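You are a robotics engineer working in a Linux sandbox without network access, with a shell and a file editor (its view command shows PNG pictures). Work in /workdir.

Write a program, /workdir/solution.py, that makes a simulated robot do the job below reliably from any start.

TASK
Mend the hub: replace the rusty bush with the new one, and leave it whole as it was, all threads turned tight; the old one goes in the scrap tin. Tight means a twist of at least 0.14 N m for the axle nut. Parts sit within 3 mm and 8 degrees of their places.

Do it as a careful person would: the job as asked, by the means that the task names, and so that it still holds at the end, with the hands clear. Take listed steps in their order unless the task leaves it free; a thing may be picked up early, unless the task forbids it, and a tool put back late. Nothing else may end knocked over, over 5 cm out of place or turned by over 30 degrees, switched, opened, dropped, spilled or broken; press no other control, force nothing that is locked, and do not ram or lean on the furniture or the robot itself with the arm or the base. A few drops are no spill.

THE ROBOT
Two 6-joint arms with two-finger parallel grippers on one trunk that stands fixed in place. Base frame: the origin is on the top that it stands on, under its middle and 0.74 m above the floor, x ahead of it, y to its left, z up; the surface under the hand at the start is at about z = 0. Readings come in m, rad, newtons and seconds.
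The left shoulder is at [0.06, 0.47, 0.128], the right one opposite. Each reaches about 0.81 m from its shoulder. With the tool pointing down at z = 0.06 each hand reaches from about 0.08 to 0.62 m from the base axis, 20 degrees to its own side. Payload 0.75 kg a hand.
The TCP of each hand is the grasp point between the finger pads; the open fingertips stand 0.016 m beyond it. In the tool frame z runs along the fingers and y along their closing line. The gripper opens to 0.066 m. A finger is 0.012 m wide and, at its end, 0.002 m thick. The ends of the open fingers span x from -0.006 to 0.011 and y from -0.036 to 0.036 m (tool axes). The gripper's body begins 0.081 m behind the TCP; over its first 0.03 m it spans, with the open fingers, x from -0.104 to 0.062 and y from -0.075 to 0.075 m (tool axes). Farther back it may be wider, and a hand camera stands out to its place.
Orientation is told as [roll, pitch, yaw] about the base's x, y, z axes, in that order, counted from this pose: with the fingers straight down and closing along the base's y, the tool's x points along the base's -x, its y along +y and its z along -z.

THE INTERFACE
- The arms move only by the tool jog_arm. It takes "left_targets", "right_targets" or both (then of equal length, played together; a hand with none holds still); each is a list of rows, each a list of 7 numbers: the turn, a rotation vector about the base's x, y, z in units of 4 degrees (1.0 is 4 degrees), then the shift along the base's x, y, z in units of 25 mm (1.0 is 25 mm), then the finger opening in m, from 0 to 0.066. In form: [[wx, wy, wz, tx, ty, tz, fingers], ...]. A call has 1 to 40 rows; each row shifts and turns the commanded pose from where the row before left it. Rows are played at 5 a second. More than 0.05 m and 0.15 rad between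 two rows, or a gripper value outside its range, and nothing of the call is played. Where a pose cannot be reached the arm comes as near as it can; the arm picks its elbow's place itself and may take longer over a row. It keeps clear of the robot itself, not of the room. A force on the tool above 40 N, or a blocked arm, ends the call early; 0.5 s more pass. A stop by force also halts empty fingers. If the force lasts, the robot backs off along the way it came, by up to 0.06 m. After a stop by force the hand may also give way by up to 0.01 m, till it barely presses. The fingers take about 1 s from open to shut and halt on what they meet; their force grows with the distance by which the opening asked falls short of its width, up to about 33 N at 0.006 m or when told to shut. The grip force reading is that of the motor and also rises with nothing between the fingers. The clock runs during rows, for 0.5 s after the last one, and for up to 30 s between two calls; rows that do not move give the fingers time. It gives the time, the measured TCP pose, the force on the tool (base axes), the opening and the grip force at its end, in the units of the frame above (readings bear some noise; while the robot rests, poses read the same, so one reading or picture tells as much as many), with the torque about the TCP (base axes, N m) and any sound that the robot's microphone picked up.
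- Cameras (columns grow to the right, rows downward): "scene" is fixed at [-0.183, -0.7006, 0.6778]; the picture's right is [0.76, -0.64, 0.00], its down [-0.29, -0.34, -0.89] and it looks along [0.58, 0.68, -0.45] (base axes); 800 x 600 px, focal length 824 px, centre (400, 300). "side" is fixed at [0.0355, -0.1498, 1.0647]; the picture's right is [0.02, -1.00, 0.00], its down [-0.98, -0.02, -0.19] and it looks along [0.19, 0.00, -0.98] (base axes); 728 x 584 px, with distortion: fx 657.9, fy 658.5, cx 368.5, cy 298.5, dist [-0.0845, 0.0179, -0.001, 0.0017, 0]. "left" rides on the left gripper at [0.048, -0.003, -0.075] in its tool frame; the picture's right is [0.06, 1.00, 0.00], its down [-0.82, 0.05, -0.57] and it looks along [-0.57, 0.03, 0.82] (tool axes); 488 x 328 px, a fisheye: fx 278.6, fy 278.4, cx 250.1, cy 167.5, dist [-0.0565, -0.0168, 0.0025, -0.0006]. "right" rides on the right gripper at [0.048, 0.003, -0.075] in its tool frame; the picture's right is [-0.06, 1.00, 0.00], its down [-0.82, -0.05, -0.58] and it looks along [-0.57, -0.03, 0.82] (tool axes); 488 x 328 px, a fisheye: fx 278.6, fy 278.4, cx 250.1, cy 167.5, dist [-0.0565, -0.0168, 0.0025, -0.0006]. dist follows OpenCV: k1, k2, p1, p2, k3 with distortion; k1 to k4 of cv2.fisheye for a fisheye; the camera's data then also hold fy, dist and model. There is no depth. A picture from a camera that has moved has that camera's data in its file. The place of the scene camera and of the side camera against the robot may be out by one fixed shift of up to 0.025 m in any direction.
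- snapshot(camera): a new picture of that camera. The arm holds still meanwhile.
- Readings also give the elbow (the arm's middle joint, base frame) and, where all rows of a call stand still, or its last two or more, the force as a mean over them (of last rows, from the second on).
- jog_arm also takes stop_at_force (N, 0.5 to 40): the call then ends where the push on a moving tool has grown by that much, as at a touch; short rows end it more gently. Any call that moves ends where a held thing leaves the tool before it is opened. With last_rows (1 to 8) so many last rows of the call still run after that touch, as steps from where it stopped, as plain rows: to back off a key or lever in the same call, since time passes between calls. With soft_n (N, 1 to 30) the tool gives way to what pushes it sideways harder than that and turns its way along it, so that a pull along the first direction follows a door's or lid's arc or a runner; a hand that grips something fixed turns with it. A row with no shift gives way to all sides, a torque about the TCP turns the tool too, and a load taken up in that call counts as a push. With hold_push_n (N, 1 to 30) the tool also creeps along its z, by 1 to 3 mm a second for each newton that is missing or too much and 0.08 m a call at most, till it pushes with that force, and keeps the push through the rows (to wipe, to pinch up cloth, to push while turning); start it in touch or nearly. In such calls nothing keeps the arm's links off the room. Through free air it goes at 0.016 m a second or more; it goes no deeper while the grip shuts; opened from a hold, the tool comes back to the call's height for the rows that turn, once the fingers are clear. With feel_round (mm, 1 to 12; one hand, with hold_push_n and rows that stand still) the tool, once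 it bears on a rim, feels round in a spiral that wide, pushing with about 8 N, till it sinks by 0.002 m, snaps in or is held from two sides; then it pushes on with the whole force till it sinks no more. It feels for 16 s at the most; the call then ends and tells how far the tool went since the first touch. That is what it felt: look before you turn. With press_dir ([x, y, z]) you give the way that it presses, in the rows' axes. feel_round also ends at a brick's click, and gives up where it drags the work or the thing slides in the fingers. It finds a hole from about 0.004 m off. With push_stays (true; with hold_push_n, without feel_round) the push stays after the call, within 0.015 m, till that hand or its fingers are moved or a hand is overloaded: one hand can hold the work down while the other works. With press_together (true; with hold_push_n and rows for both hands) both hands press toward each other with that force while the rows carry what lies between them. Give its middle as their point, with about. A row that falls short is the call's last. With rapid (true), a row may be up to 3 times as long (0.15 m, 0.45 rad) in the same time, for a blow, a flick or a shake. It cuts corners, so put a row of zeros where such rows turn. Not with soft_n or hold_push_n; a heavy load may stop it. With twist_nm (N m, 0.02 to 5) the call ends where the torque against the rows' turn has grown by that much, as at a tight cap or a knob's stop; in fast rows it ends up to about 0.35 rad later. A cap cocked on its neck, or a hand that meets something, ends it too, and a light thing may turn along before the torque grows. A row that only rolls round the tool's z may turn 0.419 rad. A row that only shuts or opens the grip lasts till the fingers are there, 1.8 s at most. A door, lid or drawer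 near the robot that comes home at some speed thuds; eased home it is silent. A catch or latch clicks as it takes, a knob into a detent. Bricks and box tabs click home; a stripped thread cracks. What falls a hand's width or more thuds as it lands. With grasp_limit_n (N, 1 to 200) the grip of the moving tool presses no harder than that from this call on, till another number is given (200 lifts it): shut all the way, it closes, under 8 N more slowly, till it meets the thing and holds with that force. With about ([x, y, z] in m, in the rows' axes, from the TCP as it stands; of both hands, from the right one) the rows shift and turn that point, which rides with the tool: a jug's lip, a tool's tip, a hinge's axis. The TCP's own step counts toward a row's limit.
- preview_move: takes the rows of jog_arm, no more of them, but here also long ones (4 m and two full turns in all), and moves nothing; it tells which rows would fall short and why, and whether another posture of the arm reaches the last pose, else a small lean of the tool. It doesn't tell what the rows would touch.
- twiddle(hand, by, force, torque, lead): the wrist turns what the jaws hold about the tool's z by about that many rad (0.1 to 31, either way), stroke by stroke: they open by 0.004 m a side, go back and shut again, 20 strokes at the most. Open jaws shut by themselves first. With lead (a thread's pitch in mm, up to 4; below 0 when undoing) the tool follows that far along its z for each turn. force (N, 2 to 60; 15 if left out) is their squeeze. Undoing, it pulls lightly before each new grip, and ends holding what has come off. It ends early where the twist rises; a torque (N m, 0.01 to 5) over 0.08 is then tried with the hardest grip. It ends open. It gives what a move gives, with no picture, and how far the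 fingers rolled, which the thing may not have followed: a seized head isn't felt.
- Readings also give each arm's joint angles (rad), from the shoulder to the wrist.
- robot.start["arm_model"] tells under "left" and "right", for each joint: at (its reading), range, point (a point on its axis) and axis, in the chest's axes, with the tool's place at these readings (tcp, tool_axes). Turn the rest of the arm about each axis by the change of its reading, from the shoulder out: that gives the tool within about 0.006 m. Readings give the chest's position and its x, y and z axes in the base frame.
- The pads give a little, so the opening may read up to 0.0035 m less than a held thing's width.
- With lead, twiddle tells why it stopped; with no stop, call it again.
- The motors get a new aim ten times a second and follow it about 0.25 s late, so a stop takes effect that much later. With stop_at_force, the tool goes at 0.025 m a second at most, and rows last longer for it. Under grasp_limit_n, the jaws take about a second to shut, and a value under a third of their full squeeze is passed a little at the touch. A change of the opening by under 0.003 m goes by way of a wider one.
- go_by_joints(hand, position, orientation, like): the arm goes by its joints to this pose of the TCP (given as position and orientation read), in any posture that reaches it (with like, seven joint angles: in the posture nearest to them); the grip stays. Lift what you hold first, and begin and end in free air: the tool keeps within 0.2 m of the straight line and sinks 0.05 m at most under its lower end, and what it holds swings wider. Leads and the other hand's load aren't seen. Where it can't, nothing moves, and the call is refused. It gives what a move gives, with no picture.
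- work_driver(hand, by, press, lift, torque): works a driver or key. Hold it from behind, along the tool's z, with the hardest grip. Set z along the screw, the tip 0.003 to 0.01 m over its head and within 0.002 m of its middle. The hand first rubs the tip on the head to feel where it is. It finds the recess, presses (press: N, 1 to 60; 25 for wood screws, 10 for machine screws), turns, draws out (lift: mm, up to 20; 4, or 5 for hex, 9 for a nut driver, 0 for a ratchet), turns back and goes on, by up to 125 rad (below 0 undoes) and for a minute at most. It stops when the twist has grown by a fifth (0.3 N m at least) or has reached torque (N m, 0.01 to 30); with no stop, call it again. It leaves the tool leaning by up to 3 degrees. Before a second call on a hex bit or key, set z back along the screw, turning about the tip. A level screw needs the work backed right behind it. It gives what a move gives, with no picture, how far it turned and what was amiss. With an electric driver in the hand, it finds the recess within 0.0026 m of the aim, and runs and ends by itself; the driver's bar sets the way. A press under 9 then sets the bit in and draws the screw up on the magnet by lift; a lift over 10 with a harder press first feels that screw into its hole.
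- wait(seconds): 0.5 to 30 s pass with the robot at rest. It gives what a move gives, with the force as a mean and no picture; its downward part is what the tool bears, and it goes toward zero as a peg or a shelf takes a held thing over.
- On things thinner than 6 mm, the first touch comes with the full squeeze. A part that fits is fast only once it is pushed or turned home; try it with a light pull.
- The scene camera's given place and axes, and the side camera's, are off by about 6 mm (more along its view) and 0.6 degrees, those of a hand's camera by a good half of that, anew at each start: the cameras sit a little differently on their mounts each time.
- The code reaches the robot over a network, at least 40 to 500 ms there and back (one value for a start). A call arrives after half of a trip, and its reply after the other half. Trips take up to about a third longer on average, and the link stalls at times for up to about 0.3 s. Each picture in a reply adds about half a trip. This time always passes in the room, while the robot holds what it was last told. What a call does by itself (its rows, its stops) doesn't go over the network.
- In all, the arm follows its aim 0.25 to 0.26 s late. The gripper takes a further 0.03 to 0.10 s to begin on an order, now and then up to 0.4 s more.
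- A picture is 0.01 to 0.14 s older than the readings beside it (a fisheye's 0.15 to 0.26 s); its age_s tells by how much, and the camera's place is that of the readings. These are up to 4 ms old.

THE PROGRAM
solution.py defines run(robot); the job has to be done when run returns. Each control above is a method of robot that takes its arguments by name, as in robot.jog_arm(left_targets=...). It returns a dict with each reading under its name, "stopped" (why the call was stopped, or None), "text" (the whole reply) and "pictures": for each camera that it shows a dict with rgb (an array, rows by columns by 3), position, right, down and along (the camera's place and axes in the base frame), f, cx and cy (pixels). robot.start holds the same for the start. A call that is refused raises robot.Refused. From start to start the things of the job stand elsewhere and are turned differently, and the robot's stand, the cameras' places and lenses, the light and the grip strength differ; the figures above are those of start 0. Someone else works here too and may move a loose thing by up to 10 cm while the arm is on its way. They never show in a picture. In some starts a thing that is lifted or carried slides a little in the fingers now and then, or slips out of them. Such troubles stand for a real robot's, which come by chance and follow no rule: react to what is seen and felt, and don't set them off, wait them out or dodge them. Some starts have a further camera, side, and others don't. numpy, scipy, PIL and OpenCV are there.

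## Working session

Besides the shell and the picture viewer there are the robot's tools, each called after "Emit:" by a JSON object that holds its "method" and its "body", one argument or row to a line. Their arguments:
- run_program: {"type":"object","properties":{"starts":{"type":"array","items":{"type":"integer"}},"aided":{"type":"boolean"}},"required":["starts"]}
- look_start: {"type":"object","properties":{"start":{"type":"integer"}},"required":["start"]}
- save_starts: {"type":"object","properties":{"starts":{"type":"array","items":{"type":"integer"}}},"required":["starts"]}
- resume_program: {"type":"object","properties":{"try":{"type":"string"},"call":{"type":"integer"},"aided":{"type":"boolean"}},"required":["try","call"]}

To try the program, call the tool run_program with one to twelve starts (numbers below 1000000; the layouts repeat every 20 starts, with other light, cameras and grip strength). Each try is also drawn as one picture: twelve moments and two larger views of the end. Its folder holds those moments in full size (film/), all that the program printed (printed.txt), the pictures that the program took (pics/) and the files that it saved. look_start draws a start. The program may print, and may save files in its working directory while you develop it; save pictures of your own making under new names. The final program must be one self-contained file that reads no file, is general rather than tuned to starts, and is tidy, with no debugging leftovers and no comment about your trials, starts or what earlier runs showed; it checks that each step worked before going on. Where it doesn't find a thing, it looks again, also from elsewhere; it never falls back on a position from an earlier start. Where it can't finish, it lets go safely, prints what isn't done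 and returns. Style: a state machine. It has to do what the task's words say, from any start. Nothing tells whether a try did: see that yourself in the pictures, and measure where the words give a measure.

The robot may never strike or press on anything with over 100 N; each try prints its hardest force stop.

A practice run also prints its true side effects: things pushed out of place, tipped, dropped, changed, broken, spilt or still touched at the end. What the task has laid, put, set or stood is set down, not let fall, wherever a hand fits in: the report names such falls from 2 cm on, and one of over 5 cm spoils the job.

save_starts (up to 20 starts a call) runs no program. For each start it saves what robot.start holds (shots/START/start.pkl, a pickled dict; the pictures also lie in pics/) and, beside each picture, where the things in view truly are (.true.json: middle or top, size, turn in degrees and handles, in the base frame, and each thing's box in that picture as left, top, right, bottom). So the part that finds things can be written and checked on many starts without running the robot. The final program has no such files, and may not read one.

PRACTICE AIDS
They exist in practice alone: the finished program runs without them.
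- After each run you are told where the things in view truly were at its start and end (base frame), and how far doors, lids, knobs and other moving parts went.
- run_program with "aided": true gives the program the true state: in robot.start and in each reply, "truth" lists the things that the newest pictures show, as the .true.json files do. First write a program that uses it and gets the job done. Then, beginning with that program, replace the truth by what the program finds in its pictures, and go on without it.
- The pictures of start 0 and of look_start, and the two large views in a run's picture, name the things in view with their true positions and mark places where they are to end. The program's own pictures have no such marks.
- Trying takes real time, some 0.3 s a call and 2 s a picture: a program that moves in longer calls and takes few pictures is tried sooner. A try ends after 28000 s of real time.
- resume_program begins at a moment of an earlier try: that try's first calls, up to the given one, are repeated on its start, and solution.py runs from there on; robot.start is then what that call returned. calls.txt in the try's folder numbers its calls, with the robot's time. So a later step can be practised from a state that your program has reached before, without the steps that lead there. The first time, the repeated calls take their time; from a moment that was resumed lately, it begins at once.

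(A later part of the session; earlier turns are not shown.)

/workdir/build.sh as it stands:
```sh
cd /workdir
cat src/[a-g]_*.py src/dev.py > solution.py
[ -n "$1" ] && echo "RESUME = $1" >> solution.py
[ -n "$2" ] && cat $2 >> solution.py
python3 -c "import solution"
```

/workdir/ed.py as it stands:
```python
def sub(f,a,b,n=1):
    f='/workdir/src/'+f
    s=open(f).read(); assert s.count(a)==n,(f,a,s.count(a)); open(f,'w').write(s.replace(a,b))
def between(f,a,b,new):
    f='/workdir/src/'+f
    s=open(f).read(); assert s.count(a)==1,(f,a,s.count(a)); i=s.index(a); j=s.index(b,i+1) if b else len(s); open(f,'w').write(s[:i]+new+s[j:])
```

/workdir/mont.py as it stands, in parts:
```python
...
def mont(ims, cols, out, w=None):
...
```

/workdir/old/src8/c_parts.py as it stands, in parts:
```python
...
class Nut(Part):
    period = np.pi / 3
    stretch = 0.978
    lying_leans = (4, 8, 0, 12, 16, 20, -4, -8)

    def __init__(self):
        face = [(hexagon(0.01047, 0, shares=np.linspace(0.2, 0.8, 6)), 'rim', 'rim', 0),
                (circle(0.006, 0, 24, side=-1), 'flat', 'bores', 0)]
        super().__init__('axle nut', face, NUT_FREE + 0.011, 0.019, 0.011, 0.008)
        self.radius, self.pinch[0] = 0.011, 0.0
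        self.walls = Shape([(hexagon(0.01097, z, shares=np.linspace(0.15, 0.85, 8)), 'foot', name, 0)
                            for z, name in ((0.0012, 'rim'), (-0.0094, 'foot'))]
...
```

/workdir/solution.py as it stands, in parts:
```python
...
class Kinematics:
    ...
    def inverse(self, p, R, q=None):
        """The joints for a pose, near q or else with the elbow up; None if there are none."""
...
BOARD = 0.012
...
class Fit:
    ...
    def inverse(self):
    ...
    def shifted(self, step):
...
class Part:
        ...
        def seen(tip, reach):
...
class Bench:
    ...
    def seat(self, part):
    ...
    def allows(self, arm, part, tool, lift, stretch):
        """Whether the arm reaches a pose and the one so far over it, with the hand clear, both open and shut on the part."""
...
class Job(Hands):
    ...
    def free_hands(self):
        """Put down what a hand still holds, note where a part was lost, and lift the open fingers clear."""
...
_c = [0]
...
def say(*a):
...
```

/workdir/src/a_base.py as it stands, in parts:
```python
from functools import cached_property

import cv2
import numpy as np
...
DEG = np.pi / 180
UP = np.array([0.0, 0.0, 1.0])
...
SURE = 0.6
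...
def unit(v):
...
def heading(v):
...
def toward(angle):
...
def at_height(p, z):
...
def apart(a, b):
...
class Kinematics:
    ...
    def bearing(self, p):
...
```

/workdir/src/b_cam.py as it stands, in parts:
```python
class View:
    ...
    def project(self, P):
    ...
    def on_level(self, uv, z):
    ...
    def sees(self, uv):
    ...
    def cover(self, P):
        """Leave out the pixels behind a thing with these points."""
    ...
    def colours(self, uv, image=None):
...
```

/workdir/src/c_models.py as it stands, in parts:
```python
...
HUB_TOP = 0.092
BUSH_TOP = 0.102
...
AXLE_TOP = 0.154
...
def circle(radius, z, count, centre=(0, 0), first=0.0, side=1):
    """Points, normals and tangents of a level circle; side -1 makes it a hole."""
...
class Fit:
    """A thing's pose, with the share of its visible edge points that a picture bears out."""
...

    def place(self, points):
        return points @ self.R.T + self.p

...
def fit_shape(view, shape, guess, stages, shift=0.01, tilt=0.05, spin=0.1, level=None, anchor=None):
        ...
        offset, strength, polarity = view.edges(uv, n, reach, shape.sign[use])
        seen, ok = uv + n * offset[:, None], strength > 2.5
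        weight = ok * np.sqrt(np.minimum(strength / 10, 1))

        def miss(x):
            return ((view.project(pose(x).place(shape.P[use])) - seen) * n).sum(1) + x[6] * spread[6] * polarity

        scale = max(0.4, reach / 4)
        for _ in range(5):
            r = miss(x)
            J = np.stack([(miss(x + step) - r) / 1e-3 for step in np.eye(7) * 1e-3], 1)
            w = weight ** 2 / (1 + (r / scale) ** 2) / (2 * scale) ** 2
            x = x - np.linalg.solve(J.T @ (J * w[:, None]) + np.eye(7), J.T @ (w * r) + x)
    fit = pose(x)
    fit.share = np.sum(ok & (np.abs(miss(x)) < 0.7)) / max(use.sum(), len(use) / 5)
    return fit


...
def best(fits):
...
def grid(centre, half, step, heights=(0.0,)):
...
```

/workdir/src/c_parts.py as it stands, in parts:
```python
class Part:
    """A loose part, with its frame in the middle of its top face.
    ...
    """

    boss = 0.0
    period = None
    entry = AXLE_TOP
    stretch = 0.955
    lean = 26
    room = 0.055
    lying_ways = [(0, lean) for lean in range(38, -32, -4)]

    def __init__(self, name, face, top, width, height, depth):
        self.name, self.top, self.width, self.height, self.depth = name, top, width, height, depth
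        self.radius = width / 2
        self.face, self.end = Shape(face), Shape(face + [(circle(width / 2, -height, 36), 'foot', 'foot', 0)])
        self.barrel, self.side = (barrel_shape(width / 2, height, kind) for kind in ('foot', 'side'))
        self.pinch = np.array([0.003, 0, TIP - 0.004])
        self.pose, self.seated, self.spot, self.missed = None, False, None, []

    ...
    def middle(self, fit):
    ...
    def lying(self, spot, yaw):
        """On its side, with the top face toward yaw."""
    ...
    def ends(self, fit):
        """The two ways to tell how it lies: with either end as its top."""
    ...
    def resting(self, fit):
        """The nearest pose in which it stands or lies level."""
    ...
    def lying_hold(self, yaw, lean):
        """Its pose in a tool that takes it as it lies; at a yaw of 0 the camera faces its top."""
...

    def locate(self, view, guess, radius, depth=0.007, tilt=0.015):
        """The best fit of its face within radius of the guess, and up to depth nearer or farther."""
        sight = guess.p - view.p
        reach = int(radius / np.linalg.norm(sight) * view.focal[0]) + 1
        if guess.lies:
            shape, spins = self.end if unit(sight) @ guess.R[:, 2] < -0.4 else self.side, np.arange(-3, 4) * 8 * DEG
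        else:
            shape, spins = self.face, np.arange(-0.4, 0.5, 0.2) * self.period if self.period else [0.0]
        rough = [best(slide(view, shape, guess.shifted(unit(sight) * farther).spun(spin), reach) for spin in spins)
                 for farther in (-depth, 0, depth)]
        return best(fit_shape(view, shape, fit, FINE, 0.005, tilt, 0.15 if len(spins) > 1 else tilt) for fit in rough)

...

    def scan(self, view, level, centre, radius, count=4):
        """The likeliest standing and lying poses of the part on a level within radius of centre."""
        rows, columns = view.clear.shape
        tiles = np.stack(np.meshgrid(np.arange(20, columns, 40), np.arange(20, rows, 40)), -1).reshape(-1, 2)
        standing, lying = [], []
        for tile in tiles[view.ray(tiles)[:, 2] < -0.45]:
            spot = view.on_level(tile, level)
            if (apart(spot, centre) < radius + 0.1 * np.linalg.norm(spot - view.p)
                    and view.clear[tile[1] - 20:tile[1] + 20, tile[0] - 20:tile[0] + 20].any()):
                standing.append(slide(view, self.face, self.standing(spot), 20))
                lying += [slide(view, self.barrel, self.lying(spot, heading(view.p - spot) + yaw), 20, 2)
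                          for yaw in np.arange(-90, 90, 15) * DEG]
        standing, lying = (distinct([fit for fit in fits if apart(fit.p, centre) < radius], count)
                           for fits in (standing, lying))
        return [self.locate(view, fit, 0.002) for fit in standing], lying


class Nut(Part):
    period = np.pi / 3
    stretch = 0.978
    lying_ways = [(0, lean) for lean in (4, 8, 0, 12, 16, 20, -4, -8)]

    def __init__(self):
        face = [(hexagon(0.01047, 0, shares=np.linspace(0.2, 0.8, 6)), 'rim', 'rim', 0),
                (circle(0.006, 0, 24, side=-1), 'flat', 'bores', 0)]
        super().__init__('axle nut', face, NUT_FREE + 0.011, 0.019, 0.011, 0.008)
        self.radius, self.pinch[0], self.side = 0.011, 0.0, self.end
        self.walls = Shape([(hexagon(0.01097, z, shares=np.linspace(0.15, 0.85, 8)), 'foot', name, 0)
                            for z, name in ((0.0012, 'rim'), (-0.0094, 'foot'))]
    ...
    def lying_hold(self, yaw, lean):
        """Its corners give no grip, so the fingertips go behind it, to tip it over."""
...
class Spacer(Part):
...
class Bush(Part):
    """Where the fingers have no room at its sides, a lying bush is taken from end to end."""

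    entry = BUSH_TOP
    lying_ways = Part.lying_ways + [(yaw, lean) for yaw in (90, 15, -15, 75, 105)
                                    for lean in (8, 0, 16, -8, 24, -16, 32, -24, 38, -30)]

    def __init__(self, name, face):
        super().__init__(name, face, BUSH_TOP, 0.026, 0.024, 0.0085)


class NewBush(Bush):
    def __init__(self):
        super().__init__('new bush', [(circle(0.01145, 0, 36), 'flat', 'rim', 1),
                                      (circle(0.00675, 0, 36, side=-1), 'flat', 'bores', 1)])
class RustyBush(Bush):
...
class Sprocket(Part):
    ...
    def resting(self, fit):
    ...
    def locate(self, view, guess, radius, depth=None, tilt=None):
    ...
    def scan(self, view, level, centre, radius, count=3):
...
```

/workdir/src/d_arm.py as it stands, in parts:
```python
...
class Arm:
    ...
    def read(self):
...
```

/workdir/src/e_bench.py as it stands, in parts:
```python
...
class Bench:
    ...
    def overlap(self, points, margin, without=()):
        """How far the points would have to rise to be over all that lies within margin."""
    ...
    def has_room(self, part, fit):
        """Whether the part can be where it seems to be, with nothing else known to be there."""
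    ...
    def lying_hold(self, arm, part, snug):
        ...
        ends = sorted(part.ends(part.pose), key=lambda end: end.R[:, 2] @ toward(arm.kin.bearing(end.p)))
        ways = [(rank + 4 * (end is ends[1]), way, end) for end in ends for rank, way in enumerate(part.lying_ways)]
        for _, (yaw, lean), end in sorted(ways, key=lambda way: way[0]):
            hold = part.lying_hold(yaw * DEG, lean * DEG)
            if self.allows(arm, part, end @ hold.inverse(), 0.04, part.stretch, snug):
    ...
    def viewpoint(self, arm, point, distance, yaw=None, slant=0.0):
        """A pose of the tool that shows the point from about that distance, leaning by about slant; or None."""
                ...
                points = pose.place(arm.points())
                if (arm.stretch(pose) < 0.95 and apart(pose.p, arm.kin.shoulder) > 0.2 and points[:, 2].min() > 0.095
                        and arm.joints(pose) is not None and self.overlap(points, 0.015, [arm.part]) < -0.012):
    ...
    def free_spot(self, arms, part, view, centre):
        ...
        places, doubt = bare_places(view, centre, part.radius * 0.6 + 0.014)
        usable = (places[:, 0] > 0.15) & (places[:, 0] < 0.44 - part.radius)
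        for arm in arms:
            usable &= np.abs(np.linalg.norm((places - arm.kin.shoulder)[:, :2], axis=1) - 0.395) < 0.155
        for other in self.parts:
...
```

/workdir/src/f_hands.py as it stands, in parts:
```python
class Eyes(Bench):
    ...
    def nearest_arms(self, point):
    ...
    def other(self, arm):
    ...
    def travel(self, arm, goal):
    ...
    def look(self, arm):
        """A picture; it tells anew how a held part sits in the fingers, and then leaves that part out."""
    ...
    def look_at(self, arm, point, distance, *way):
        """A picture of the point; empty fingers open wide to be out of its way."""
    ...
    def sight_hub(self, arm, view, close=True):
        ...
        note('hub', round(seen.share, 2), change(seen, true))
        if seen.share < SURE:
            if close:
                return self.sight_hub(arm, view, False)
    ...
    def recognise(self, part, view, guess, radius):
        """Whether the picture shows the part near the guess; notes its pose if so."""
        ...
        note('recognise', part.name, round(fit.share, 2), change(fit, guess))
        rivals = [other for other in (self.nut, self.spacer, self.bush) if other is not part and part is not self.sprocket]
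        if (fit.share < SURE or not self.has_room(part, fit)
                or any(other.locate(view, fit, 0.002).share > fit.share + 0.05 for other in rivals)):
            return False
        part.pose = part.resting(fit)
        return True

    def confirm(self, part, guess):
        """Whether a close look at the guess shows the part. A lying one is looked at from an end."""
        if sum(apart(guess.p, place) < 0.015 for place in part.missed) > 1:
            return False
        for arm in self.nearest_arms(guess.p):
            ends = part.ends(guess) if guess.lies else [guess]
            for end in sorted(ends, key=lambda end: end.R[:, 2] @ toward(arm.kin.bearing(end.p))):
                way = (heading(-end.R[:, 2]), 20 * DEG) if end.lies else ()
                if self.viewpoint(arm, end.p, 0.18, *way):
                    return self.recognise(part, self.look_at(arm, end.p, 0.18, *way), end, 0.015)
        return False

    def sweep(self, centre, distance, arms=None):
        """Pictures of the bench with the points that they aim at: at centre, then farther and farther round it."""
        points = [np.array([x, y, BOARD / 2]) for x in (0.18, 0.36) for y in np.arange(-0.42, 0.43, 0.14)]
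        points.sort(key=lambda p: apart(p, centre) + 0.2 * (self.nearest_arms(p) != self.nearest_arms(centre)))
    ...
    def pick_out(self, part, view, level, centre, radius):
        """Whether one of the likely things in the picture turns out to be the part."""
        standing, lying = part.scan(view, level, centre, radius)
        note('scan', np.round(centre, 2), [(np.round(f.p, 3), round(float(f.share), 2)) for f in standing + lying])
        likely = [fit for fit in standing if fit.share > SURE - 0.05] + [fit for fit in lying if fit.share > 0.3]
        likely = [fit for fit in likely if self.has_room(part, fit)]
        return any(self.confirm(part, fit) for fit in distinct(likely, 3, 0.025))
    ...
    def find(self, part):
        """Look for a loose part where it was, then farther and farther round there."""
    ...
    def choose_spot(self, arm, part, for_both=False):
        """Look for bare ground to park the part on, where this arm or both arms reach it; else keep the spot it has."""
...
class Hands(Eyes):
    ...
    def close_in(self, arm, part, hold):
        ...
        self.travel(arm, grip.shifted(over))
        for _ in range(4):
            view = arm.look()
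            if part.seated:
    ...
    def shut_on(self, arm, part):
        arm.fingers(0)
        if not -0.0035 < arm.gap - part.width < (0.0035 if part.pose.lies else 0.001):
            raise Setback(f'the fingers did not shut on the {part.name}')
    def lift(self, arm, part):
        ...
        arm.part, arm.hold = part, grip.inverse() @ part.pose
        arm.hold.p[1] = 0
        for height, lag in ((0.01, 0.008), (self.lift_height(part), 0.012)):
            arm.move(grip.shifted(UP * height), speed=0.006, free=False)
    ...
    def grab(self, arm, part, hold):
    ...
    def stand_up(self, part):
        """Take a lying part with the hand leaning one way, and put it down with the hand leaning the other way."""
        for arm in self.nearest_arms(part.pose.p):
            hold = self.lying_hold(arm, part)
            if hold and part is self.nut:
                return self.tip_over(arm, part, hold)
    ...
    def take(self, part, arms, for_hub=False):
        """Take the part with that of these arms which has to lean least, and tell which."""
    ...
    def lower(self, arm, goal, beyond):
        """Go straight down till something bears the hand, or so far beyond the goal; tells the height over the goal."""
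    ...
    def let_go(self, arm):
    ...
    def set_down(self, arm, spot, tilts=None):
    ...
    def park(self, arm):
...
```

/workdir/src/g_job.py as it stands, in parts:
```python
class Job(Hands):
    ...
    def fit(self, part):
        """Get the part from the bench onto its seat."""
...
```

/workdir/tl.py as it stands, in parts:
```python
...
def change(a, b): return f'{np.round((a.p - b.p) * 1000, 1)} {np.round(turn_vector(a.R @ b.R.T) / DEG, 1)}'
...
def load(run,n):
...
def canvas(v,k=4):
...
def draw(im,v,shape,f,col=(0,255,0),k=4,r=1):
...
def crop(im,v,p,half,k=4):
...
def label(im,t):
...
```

```bash
cd /workdir && cat > t.py <<'EOF'
from tl import *
def wall_colour(part,view,fit):
    P,N,_=circle(part.width/2,0,24)
    P=np.vstack([P-UP*d*part.height for d in (0.25,0.5,0.75)]); N=np.tile(N,(3,1))
    eye=(view.p-fit.p)@fit.R
    ok=(unit(eye-P)*N).sum(1)>0.25
    return np.median(view.colours(view.project(fit.place(P[ok]))),0) if ok.any() else np.zeros(3)
ims=[]
for run,part,n0,uv,ns in (('037_start106',RustyBush(),43,(198,102),range(42,62)),('037_start113',NewBush(),55,(178,172),range(54,75))):
    v=load(run,n0); p=v.on_level(uv,0.02 if n0==43 else 0.025)
    fits=[part.locate(v,part.lying(p-UP*0.013,yaw),0.008) for yaw in np.arange(0,360,30)*DEG]
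    true=best(fits); print(run,true.p,true.share,heading(true.R[:,2])/DEG)
    mid=part.middle(true)
    for n in ns:
        v=load(run,n); u=v.project(mid)
        if not v.sees(u) or np.linalg.norm(v.p-mid)>0.33: continue
        st,ly=part.scan(v,0.006,mid,0.17)
        rank=[k for k,f in enumerate(ly) if apart(part.middle(f),mid)<0.025]
        end=min(part.ends(true),key=lambda e:e.R[:,2]@(mid-v.p))
        f=part.locate(v,end,0.012)
        print(n,'d',round(np.linalg.norm(v.p-mid),2),'cos',round(unit(mid-v.p)@end.R[:,2],2),'rank',rank,[round(float(ly[k].share),2) for k in rank],'share',round(f.share,2),change(f,end),wall_colour(part,v,f).round(), [round(o.locate(v,f,0.002).share,2) for o in (Nut(),Spacer(),NewBush(),RustyBush())])
        im=canvas(v); draw(im,v,part.end if unit(f.p-v.p)@f.R[:,2]<-0.4 else part.side,f); ims.append(label(crop(im,v,mid,36),n))
mont(ims,7,'v/m.png',220)
EOF
python3 t.py
```

```text
037_start106 [0.0947 0.1677 0.0171] 0.7386363636363636 -176.7730906016819
42 d 0.2 cos -0.13 rank [0, 1] [0.47, 0.29] share 0.72 [0.6 1.7 3.1] [ 0.  -0.1 -0.9] [154.  97.  74.] [np.float64(0.6), np.float64(0.57), np.float64(0.74), np.float64(0.74)]
43 d 0.24 cos -0.08 rank [0, 1, 3] [0.5, 0.4, 0.29] share 0.72 [-0.3 -1.2 -2.6] [ 0.  -0.2  0.7] [172. 110.  84.] [np.float64(0.57), np.float64(0.49), np.float64(0.72), np.float64(0.72)]
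45 d 0.21 cos -0.63 rank [0] [0.33] share 0.49 [-4.4  2.3  7.7] [0.  0.  0.3] [164. 106.  82.] [np.float64(0.44), np.float64(0.33), np.float64(0.36), np.float64(0.49)]
46 d 0.23 cos -0.19 rank [0, 1] [0.49, 0.33] share 0.7 [-0.5  1.3  2.3] [ 0.  -0.  -1.7] [175. 115.  87.] [np.float64(0.76), np.float64(0.59), np.float64(0.7), np.float64(0.7)]
47 d 0.21 cos -0.64 rank [0] [0.36] share 0.48 [-4.2  2.6  7. ] [ 0.  -0.1  0.9] [178. 115.  88.] [np.float64(0.4), np.float64(0.33), np.float64(0.34), np.float64(0.5)]
48 d 0.21 cos -0.59 rank [0, 1] [0.42, 0.3] share 0.65 [2.1 2.6 7.8] [ 0.  -0.2  4.9] [163. 102.  77.] [np.float64(0.71), np.float64(0.7), np.float64(0.61), np.float64(0.66)]
56 d 0.27 cos -0.45 rank [0] [0.2] share 0.67 [-0.9  2.2  5.9] [-0.   0.  -0.7] [140.  74.  63.] [np.float64(0.77), np.float64(0.74), np.float64(0.57), np.float64(0.77)]
037_start113 [0.2944 0.1627 0.0197] 0.9550561797752809 77.43571649074204
54 d 0.25 cos -0.25 rank [0] [0.43] share 0.64 [-0.3  7.5  3.1] [ 0.1 -0.   1. ] [187. 167. 165.] [np.float64(0.67), np.float64(0.44), np.float64(0.64), np.float64(0.64)]
57 d 0.25 cos -0.22 rank [] [] share 0.36 [ 0.2  6.8 -0.9] [ 0.  -0.   8.6] [241. 232. 224.] [0.0, np.float64(0.08), np.float64(0.38), np.float64(0.38)]
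60 d 0.25 cos -0.23 rank [] [] share 0.42 [2.5 8.8 6.8] [ 0.1 -0.  -0.5] [194. 173. 171.] [0.0, np.float64(0.15), np.float64(0.38), np.float64(0.38)]
63 d 0.25 cos -0.22 rank [] [] share 0.42 [-2.7  6.1 -6.5] [-0.  -0.   7.8] [212. 200. 194.] [0.0, np.float64(0.08), np.float64(0.45), np.float64(0.45)]
66 d 0.25 cos -0.23 rank [] [] share 0.44 [-5.1  6.1 -6.4] [ 0.1 -0.  -3.3] [181. 164. 159.] [np.float64(0.21), np.float64(0.25), np.float64(0.42), np.float64(0.42)]
69 d 0.25 cos -0.23 rank [] [] share 0.34 [ 0.4  6.8 -0.9] [ 0.1 -0.   9. ] [215. 200. 199.] [0.0, np.float64(0.09), np.float64(0.38), np.float64(0.38)]Traceback (most recent call last):
  File "/workdir/t.py", line 15, in <module>
    v=load(run,n); u=v.project(mid)
  File "/workdir/tl.py", line 12, in load
    d=pickle.load(open(f+'.pkl','rb'))
                  ~~~~^^^^^^^^^^^^^^^
FileNotFoundError: [Errno 2] No such file or directory: '/workdir/runs/037_start113/snap072.pkl'
```

View /workdir/v/m.png

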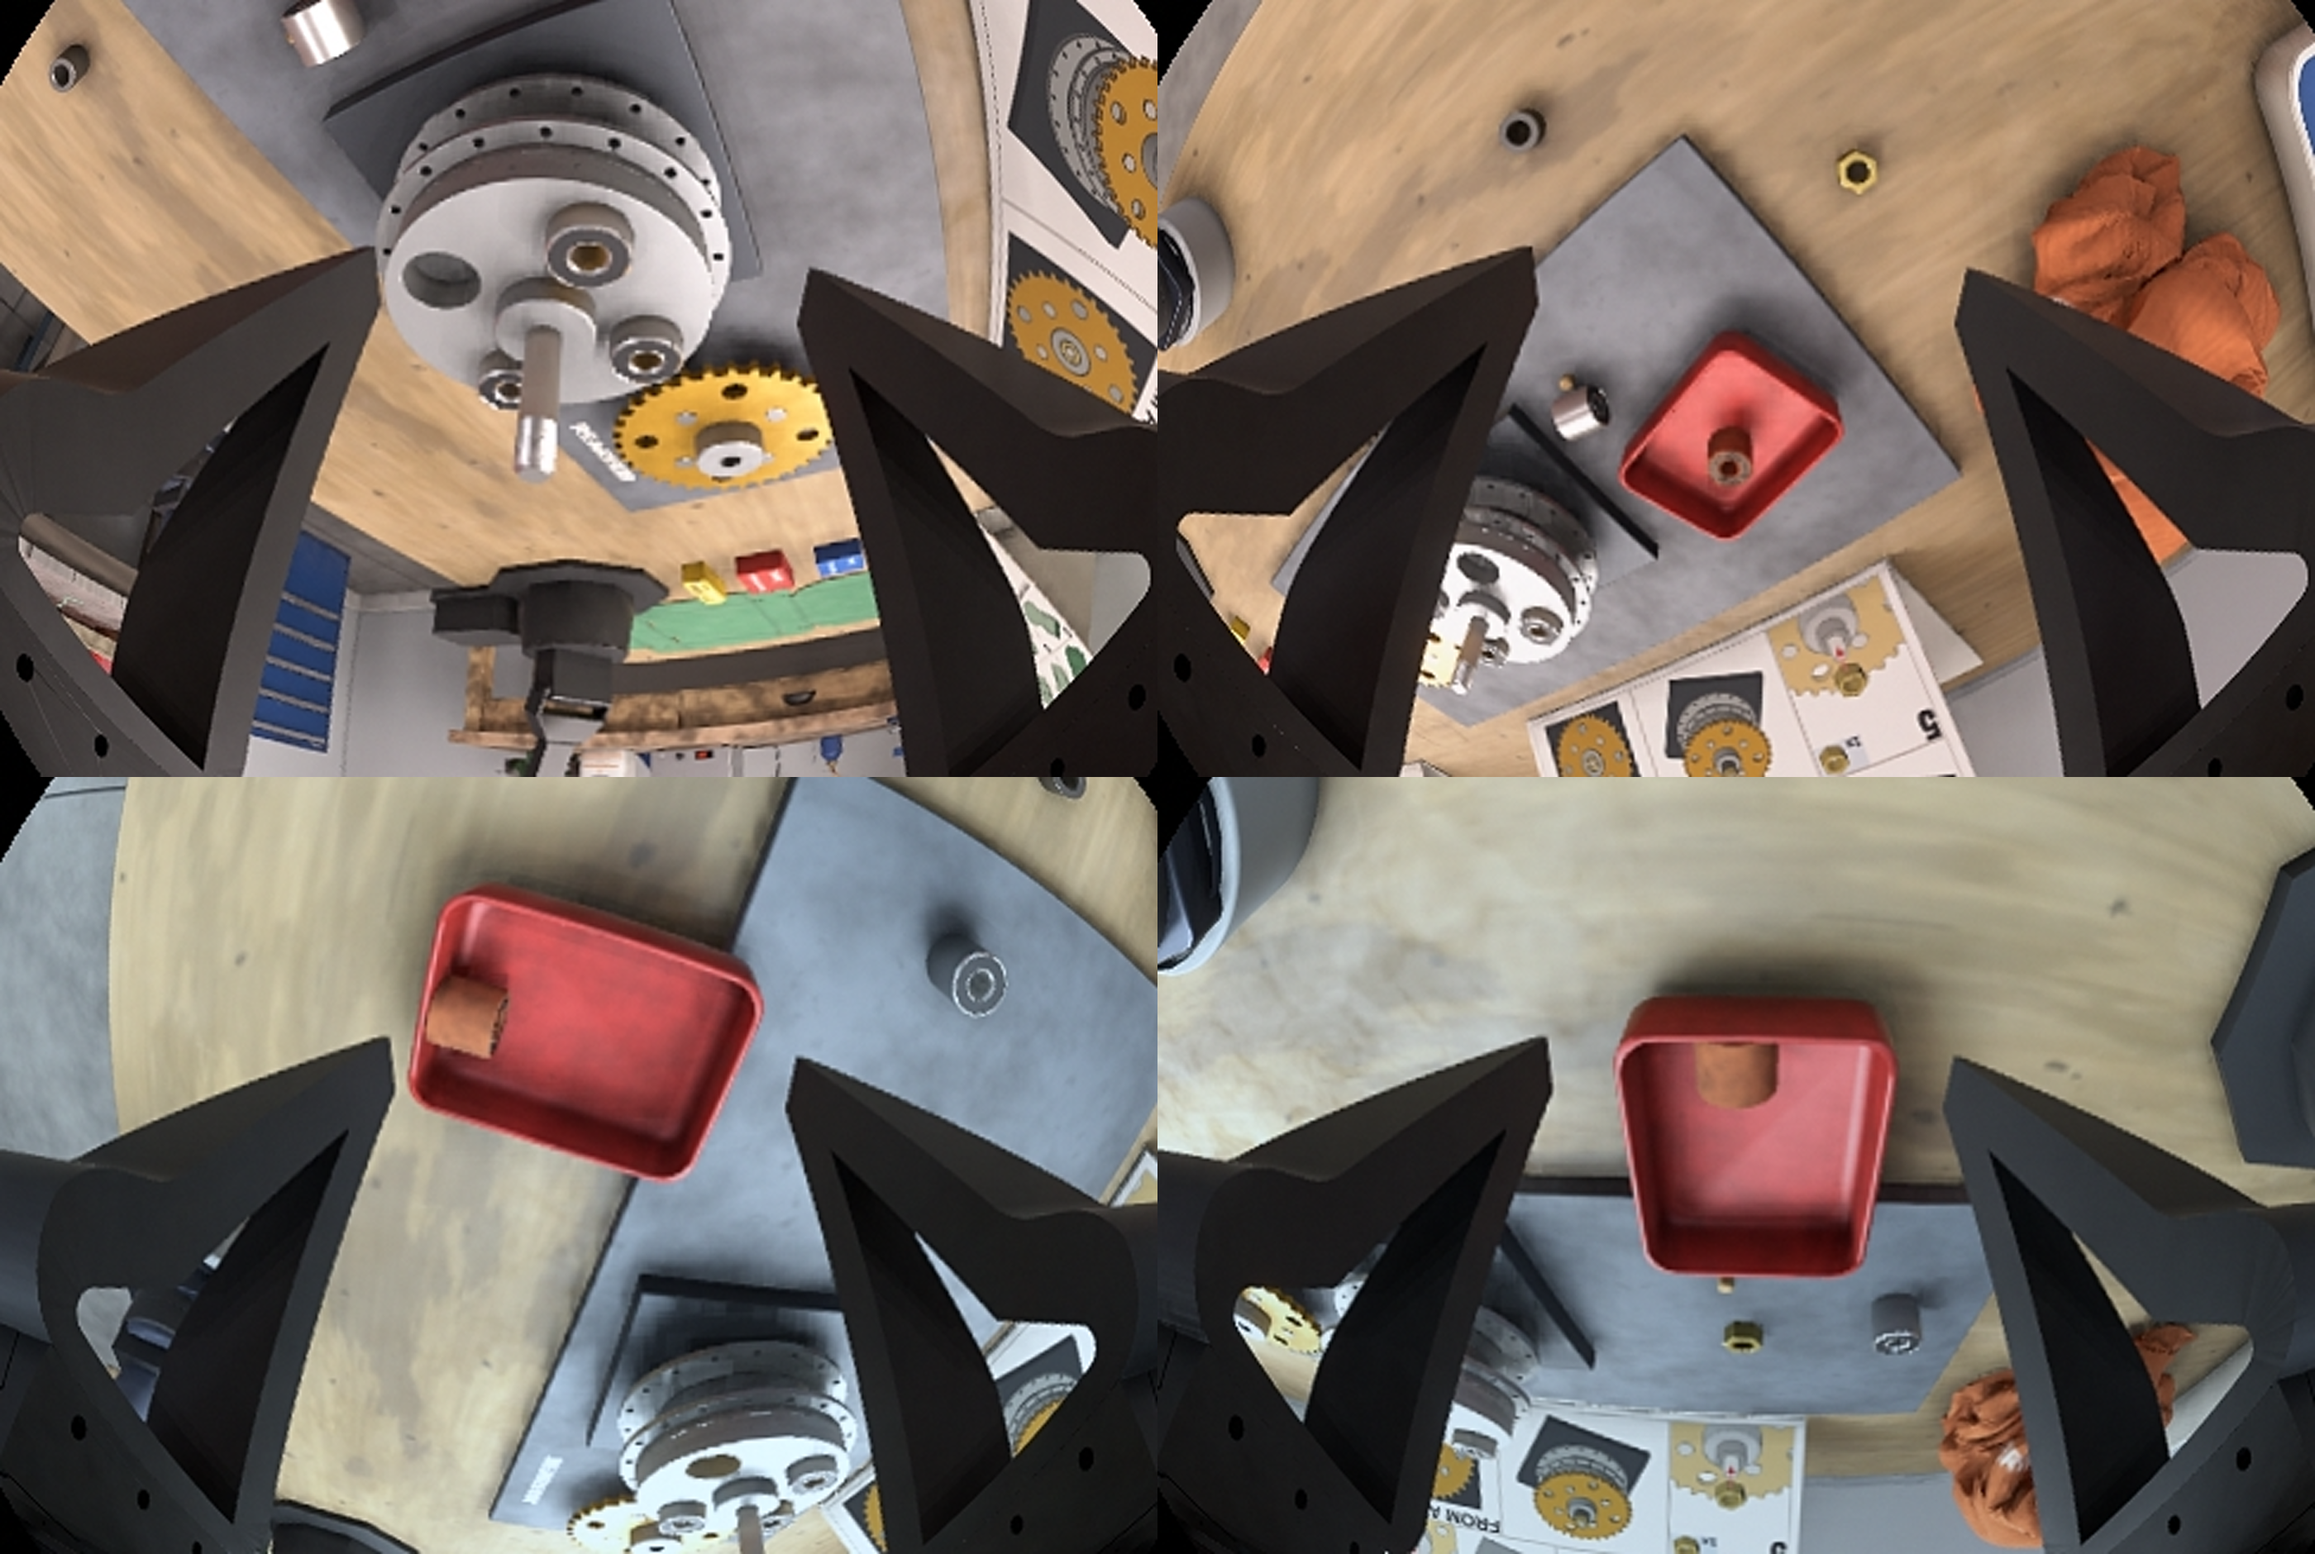

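```bash
cd /workdir && cat > t.py <<'EOF'
from tl import *
def colour(part,view,fit):
    P,N,_=circle(part.width/2,0,24)
    Q=np.vstack([P*0.75]+[P-UP*d*part.height for d in (0.25,0.5,0.75)]); N=np.vstack([N*0+UP]+[N]*3)
    ok=(unit((view.p-fit.p)@fit.R-Q)*N).sum(1)>0.25
    return np.median(view.colours(view.project(fit.place(Q[ok]))),0)+10
parts=[Nut(),Spacer(),NewBush(),RustyBush()]
out={p.name:[] for p in parts}
for d in sorted(glob.glob('runs/03[578]_start*')):
    ns=len(glob.glob(d+'/snap*.pkl'))
    for n in range(5,ns,2):
        m=pickle.load(open(f'{d}/snap{n:03d}.pkl','rb')); v=None
        for part in parts:
            pose=m['poses'][part.name]
            if not pose or m['part']==part.name or pose[0][2]>0.06 or np.linalg.norm(pose[0]-m['view']['p'])>0.22: continue
            v=v or load(os.path.basename(d),n); g=Fit(*pose)
            if not v.sees(v.project(g.p)): continue
            f=part.locate(v,g,0.008)
            if f.share>0.75:
                c=colour(part,v,f); out[part.name].append((c[1]/c[0],c[2]/c[0],c[2]/c[1],c[0]))
for k,x in out.items(): print(k,len(x)); print(np.percentile(x,[0,2,10,50,90,98,100],axis=0).T.round(2))
EOF
time python3 t.py
```

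```text
axle nut 116
[[  0.74   0.76   0.82   0.92   1.     1.02   1.04]
 [  0.37   0.4    0.51   0.62   0.86   0.97   0.98]
 [  0.49   0.51   0.59   0.67   0.86   0.97   0.98]
 [ 79.87  90.53 130.64 216.2  264.97 265.45 266.58]]
spacer 65
[[  0.92   0.92   0.94   0.98   1.07   1.08   1.09]
 [  0.85   0.87   0.91   0.98   1.12   1.13   1.16]
 [  0.92   0.93   0.97   1.     1.05   1.05   1.08]
 [ 76.    77.9   86.75 131.55 204.13 256.62 264.97]]
new bush 53
[[  0.85   0.85   0.94   0.99   1.1    1.11   1.11]
 [  0.75   0.8    0.96   1.03   1.21   1.22   1.22]
 [  0.89   0.94   1.     1.04   1.09   1.1    1.12]
 [ 36.13  38.93  71.87 102.79 128.83 141.87 149.85]]
rusty bush 9
[[  0.42   0.42   0.43   0.5    0.71   0.81   0.84]
 [  0.32   0.32   0.34   0.43   0.63   0.72   0.74]
 [  0.74   0.74   0.74   0.88   0.93   0.95   0.96]
 [101.8  102.12 103.39 111.77 139.18 159.99 165.19]]
real	0m19.496s
user	0m17.899s
sys	0m1.218s
```

```bash
cd /workdir && python3 - <<'EOF'
s=open('t.py').read()
s=s.replace("return np.median(view.colours(view.project(fit.place(Q[ok]))),0)+10","r,g,b=view.colours(view.project(fit.place(Q[ok]))).T+10\n    return np.percentile(g/r,[15,30,50])")
s=s.replace("out[part.name].append((c[1]/c[0],c[2]/c[0],c[2]/c[1],c[0]))","out[part.name].append(c)")
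s=s.replace("range(5,ns,2)","range(5,ns)").replace("f.share>0.75","f.share>0.68").replace(">0.22",">0.3")
open('t.py','w').write(s)
EOF
time python3 t.py
```

```text
axle nut 297
[[0.73 0.74 0.76 0.82 0.95 1.   1.01]
 [0.74 0.75 0.77 0.86 0.98 1.02 1.03]
 [0.76 0.78 0.82 0.93 1.   1.06 1.08]]
spacer 226
[[0.8  0.81 0.82 0.95 0.98 1.01 1.07]
 [0.82 0.82 0.83 0.96 1.   1.01 1.08]
 [0.85 0.91 0.93 0.99 1.03 1.08 1.08]]
new bush 228
[[0.79 0.81 0.86 0.97 1.09 1.11 1.11]
 [0.81 0.84 0.89 0.98 1.1  1.11 1.11]
 [0.85 0.9  0.94 0.99 1.1  1.12 1.12]]
rusty bush 124
[[0.32 0.35 0.37 0.46 0.73 0.83 0.86]
 [0.37 0.38 0.4  0.48 0.76 0.83 0.87]
 [0.38 0.41 0.46 0.72 0.83 0.86 0.93]]
real	1m2.978s
user	0m58.035s
sys	0m4.219s
```

```bash
cd /workdir && cat > e.py <<'EOF'
from ed import *
sub('c_parts.py','''    lying_ways = [(0, lean) for lean in range(38, -32, -4)]
''','''    lying_yaws, lying_leans = (0,), range(38, -32, -4)
''')
sub('c_parts.py','''    lying_ways = [(0, lean) for lean in (4, 8, 0, 12, 16, 20, -4, -8)]''','''    lying_leans = (4, 8, 0, 12, 16, 20, -4, -8)''')
between('c_parts.py','''    lying_ways = Part.lying_ways''','''class NewBush''','''    lying_yaws = (0, 90, 15, -15, 75, 105)

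    def __init__(self, name, face):
        super().__init__(name, face, BUSH_TOP, 0.026, 0.024, 0.0085)

    def coloured(self, view, fit):
        """Lying, the two bushes differ only in the colour of their walls."""
        red, green, _ = np.median(view.colours(view.project(grid(self.middle(fit) + UP * 0.012, 0.005, 0.002))), 0) + 10
        return not fit.lies or (green < 0.77 * red) == isinstance(self, RustyBush)


''')
sub('c_parts.py','''    def locate(self, view, guess, radius, depth=0.007, tilt=0.015):''','''    def aspects(self, fit, ahead):
        """Ways to look at it, best first: its pose, with the yaw and slant of the hand if these matter."""
        if not fit.lies:
            return [(fit, ())]
        ends = sorted(self.ends(fit), key=lambda end: end.R[:, 2] @ toward(ahead))
        return [(end, (heading(-end.R[:, 2]) + yaw * DEG, 0 if yaw else 20 * DEG)) for yaw in self.lying_yaws[:2] for end in ends]

    def coloured(self, view, fit):
        """Whether the colour at this pose may be its own."""
        return True

    def locate(self, view, guess, radius, depth=0.007, tilt=0.015):''')
sub('c_parts.py','''            shape, spins = self.end if unit(sight) @ guess.R[:, 2] < -0.4 else self.side, np.arange(-3, 4) * 8 * DEG
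''','''            shape, spins = self.end if guess.faces(view) else self.side, np.arange(-3, 4) * 8 * DEG
''')
sub('c_parts.py','centre, radius, count=4):','centre, radius, count=6):')
sub('c_models.py','''    def place(self, points):''','''    def faces(self, view):
        return unit(view.p - self.p) @ self.R[:, 2] > 0.4

    def place(self, points):''')
sub('e_bench.py','''        ways = [(rank + 4 * (end is ends[1]), way, end) for end in ends for rank, way in enumerate(part.lying_ways)]
''','''        ways = [(rank + 4 * (end is ends[1]), way, end) for end in ends
                for rank, way in enumerate(product(part.lying_yaws, part.lying_leans))]
''')
sub('a_base.py','''from functools import cached_property
''','''from functools import cached_property
from itertools import product
''')
sub('e_bench.py','points[:, 2].min() > 0.095','points[:, 2].min() > 0.105')
sub('e_bench.py','''        usable = (places[:, 0] > 0.15) & (places[:, 0] < 0.44 - part.radius)
''','''        usable = (places[:, 0] > 0.15) & (places[:, 0] < 0.44 - part.radius)
        usable &= np.linalg.norm((places - self.hub.p)[:, :2], axis=1) > 0.095 + part.radius + part.room
''')
between('f_hands.py','''        rivals = [other''','''    def sweep''','''        rivals = [other for other in (self.nut, self.spacer, self.bush)
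                  if other is not part and part is not self.sprocket and fit.faces(view)]
        if (fit.share < SURE or not self.has_room(part, fit) or not part.coloured(view, fit)
                or any(other.locate(view, fit, 0.002).share > fit.share + 0.05 for other in rivals)):
            return False
        part.pose = part.resting(fit)
        return True

    def confirm(self, part, guess):
        """Whether a close look at the guess shows the part; best from where nothing stands in between."""
        looks = []
        for arm in self.nearest_arms(guess.p):
            for end, way in part.aspects(guess, arm.kin.bearing(guess.p)):
                pose = self.viewpoint(arm, end.p, 0.18, *way)
                if pose:
                    looks.append((self.overlap(np.linspace(end.p, pose.place(arm.mount.p), 40), 0, [part]) > 0, arm, end, way))
        if not looks or sum(apart(guess.p, place) < 0.015 for place in part.missed) > 1:
            return False
        _, arm, end, way = min(looks, key=lambda look: look[0])
        return self.recognise(part, self.look_at(arm, end.p, 0.18, *way), end, 0.015)

''')
sub('f_hands.py','''        standing, lying = part.scan(view, level, centre, radius)
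''','''        if level < HUB_TOP and part is not self.sprocket:
            view.cover(np.vstack([circle(0.057, z, 24, self.hub.p)[0] for z in (0.04, HUB_TOP)] + [at_height(self.hub.p, AXLE_TOP)]))
        standing, lying = part.scan(view, level, centre, radius)
''')
sub('f_hands.py','''if self.has_room(part, fit)]''','''if self.has_room(part, fit) and part.coloured(view, fit)]''')
sub('f_hands.py','''        for arm in self.nearest_arms(part.pose.p):
            hold = self.lying_hold(arm, part)
''','''        for snug, arm in product((False, True), self.nearest_arms(part.pose.p)):
            hold = self.lying_hold(arm, part, snug)
''')
sub('f_hands.py','''        if not -0.0035 < arm.gap - part.width < (0.0035 if part.pose.lies else 0.001):''','''        least, most = (-0.0048, 0.0045) if part.pose.lies else (-0.0035, 0.001)
        if not least < arm.gap - part.width < most:''')
sub('f_hands.py','''        arm.hold.p[1] = 0
''','''        arm.hold.p[1] -= part.middle(arm.hold)[1]
''')
sub('f_hands.py','''        for _ in range(4):
            if part.pose.lies:''','''        for _ in range(5):
            if part.pose.lies:''')
EOF
python3 e.py; ./build.sh; cat runs/03[578]*/trace.txt | grep "# hub 0" | grep -v "# hub 0.[0-9]* 0" | awk '{print $3}' | sort -n | awk '{a[int($1*20)]++} END{for(k=0;k<=20;k++) if(a[k]) print k/20, a[k]}'; grep -h -B0 "# hub 0.[0-5]" runs/03[578]*/trace.txt | grep -v "# hub 0.[0-9]* 0" | head -30
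```

```text
0.55 1
0.6 5
0.65 2
0.7 9
0.75 27
0.8 72
0.85 343
0.9 752
0.95 326
   # hub 0.59 [-0.4 -0.1 -0.7] [ 0.1 -0.  -0. ]
```

```bash
cd /workdir && python3 - <<'EOF'
from ed import *
sub('f_hands.py','''        if seen.share < SURE:
            if close:''','''        if seen.share < SURE - 0.05 * (not close):
            if close:''')
EOF
cat > x_lay.py <<'EOF'


def experiment(job):
    bush = job.bush; rng = np.random.default_rng(SEED)
    def retry(f):
        for _ in range(4):
            try: return f()
            except Setback as e:
                say('setback', e); job.free_hands()
        raise SystemExit('gave up')
    def lay():
        job.find(bush)
        if bush.pose.lies: return
        arm = job.nearest_arms(bush.pose.p)[0]
        job.choose_spot(arm, bush)
        job.grab(arm, bush, job.hold(arm, bush, False, [-30]))
        job.set_down(arm, bush.spot, [88, 84, 80])
        job.find(bush)
    def place(kind):
        job.find(bush)
        here = bush.pose
        for _ in range(300):
            p = job.tin.place(rng.uniform(-1, 1, 3) * [0.037, 0.025, 0]) if kind == 'tin' else job.hub.p + rng.uniform(0.085, 0.105) * toward(rng.uniform(0, 6.3))
            if kind == 'top': p = job.hub.p + rng.uniform(0.03, 0.042) * toward(rng.uniform(0, 6.3))
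            p[2] = HUB_TOP if kind == 'top' else BOARD
            if job.overlap(p[None] + UP * 0.004, 0.014, [bush]) > 0 or p[0] > 0.44: continue
            for arm in job.nearest_arms(here.p)[:1]:
                bush.pose = bush.lying(p, rng.uniform(0, 6.3))
                hold = job.lying_hold(arm, bush, kind == 'tin')
                target = bush.pose
                if not hold or kind == 'end' and abs(hold.R[1, 2]) < 0.8: continue
                for end in bush.ends(here):
                    bush.pose = end
                    if job.allows(arm, bush, end @ hold.inverse(), 0.04, bush.stretch):
                        say('placing', kind, bush.middle(target), 'r', round(apart(p, job.hub.p), 3), 'yaw', round(heading(target.R[:, 2]) / DEG), 'across', round(hold.R[1, 2], 2))
                        job.grab(arm, bush, hold)
                        goal = target @ hold.inverse()
                        job.travel(arm, goal.shifted(UP * 0.035)); job.lower(arm, goal, 0.02); job.let_go(arm)
                        return
        bush.pose = here
        say('no placing', kind)
    def recover():
        job.find(bush)
        say('found', bush.middle(bush.pose), bush.pose.lies, round(heading(bush.pose.R[:, 2]) / DEG))
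        arm = job.take(bush, job.nearest_arms(job.seat(bush).p), True)
        job.park(arm)
    for kind in KINDS:
        retry(lay); retry(lambda: place(kind))
        bush.pose = bush.standing(at_height(job.seat(bush).p, BOARD / 2))
        c = _c[0]; retry(recover); say('recovered in', _c[0] - c)
SEED, KINDS = 1, ['end', 'tin', 'hub', 'end', 'top', 'tin']
EOF
ls runs/038_start113/ck*; ./build.sh "('038_start113',$(ls runs/038_start113/ck*fit_new_bush.pkl | head -1 | sed 's/.*ck0*\([0-9]*\)_.*/\1/'))" x_lay.py; tail -c 200 solution.py; grep RESUME solution.py
```

```text
runs/038_start113/ck0000_survey.pkl
runs/038_start113/ck0011_find_loose_things.pkl
runs/038_start113/ck0022_take_off_nut.pkl
runs/038_start113/ck0110_take_off_spacer.pkl
runs/038_start113/ck0139_take_off_sprocket.pkl
runs/038_start113/ck0167_find_rusty_bush.pkl
runs/038_start113/ck0170_scrap_rusty_bush.pkl
runs/038_start113/ck0196_scrap_rusty_bush.pkl
runs/038_start113/ck0198_fit_new_bush.pkl
runs/038_start113/ck0227_fit_sprocket.pkl
runs/038_start113/ck0243_fit_sprocket.pkl
runs/038_start113/ck0272_fit_sprocket.pkl
runs/038_start113/ck0320_fit_spacer.pkl
runs/038_start113/ck0356_fit_nut.pkl
runs/038_start113/ck0390_run_nut_down.pkl
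runs/038_start113/ck0449_tighten_nut.pkl
runs/038_start113/ck0463_withdraw.pkl
        bush.pose = bush.standing(at_height(job.seat(bush).p, BOARD / 2))
        c = _c[0]; retry(recover); say('recovered in', _c[0] - c)
SEED, KINDS = 1, ['end', 'tin', 'hub', 'end', 'top', 'tin']
RESUME = None
    if RESUME:
        d = pickle.load(open(glob.glob(f'/workdir/runs/{RESUME[0]}*/ck{RESUME[1]:04d}_*.pkl')[0], 'rb'))
        return job.work(RESUME[2] if len(RESUME) > 2 else d['state'])
RESUME = ('038_start113',198)
```

Emit:
{"method": "resume_program", "body": {
  "try": "038_start113",
  "call": 198
}}

```text
start 113: the program crashed; ended at 953 s after 246 calls; force stops 0; side effects: none; picture: runs/040_start113/film.png
truly, at the start (base frame, m): rear wheel hub middle [0.321, 0.059, 0.083], turned -94.0 degrees; bush middle [0.256, 0.188, 0.024], turned 72.0 degrees; gold sprocket middle [0.321, 0.059, 0.105], turned -94.0 degrees; axle spacer middle [0.321, 0.059, 0.132], turned -94.0 degrees; axle nut middle [0.321, 0.059, 0.144], turned -94.0 degrees; tin top [0.349, 0.226, 0.016], turned 104.0 degrees; scrap tin middle [0.349, 0.226, 0.027], turned 104.0 degrees; brake pad carton middle [0.285, -0.48, 0.011], turned -90.0 degrees; fork seal carton middle [0.368, -0.48, 0.01], turned -90.0 degrees; spark plug carton middle [0.215, -0.48, 0.012], turned -90.0 degrees; orange t-shirt middle [0.458, 0.447, 0.044], its own corners (two of the hem, then the upper outer ends) [[0.552, 0.455, 0.003], [0.448, 0.429, 0.002], [0.539, 0.576, 0.012], [0.527, 0.388, 0.001]], the middle of its top edge [0.348, 0.479, 0.005], 12% lying open; green flat box left back ear middle [0.264, -0.59, 0.002], turned to 0.0 degrees (shut 90.0, open 0.0); green flat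 box left lid wing middle [0.368, -0.6, 0.002], turned to 0.0 degrees (shut 90.0, open 0.0); green flat box left side middle [0.158, -0.589, 0.002], turned to 0.0 degrees (shut 90.0, open 0.0); grey job board middle [0.345, 0.027, 0.01], turned -89.0 degrees; green flat box back wall middle [0.264, -0.71, 0.002], turned to -0.0 degrees (shut 90.0, open 0.0)
truly, at the end (base frame, m): rear wheel hub middle [0.321, 0.059, 0.083], turned -94.0 degrees; bush middle [0.346, 0.031, 0.09], turned -94.0 degrees; bush middle [0.349, 0.083, 0.09], turned -94.0 degrees; bush middle [0.348, 0.187, 0.029], turned 138.0 degrees; bush middle [0.293, 0.034, 0.09], turned -94.0 degrees; gold sprocket middle [0.331, -0.142, 0.033], turned -110.0 degrees; axle spacer middle [0.148, 0.253, 0.007], turned -108.0 degrees; axle nut middle [0.28, 0.37, 0.006], turned -151.0 degrees; rusty bush middle [0.358, 0.214, 0.028], turned -76.0 degrees; tin top [0.352, 0.218, 0.016], turned 108.0 degrees; scrap tin middle [0.352, 0.218, 0.027], turned 108.0 degrees; grey job board middle [0.345, 0.026, 0.01], turned -89.0 degrees; orange t-shirt middle [0.461, 0.448, 0.035], its own corners (two of the hem, then the upper outer ends) [[0.553, 0.456, 0.002], [0.448, 0.429, 0.002], [0.539, 0.577, 0.012], [0.528, 0.388, 0.001]], the middle of its top edge [0.348, 0.485, 0.004], 12% lying open; brake pad carton middle [0.285, -0.48, 0.011], turned -90.0 degrees; spark plug carton middle [0.215, -0.48, 0.012], turned -90.0 degrees; fork seal carton middle [0.368, -0.48, 0.01], turned -90.0 degrees
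truly, parts that move: green flat box left back ear turns from 90 (shut) to 0 (open) degrees: 0 at the start, 0 to 0 on the way, 0 at the end; green flat box left lid wing turns from 90 (shut) to 0 (open) degrees: 0 at the start, 0 to 0 on the way, 0 at the end; green flat box left side turns from 90 (shut) to 0 (open) degrees: 0 at the start, 0 to 0 on the way, 0 at the end; green flat box back wall turns from 90 (shut) to 0 (open) degrees: -0 at the start, -0 to -0 on the way, -0 at the end; green flat box lid turns from 90 (shut) to 0 (open) degrees: 0 at the start, 0 to 0 on the way, 0 at the end; green flat box left front ear turns from 90 (shut) to 0 (open) degrees: -0 at the start, -0 to -0 on the way, -0 at the end
[223] placing end [0.2329 0.0386 0.025 ] r 0.095 yaw 92 across 1.0
[274] found [0.2345 0.0315 0.0208] True 92
[353] recovered in 99
[388] placing tin [0.3467 0.1844 0.025 ] r 0.14 yaw -151 across 0.26
[426] found [0.3504 0.1717 0.021 ] True 49
[426] setback no arm can take the lying new bush
[429] found [0.3521 0.1734 0.0238] True 49
[429] setback no arm can take the lying new bush
[436] found [0.352  0.1729 0.0235] True 49
[436] setback no arm can take the lying new bush
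[443] found [0.3514 0.172  0.0221] True 49
[443] setback no arm can take the lying new bush
gave up
```

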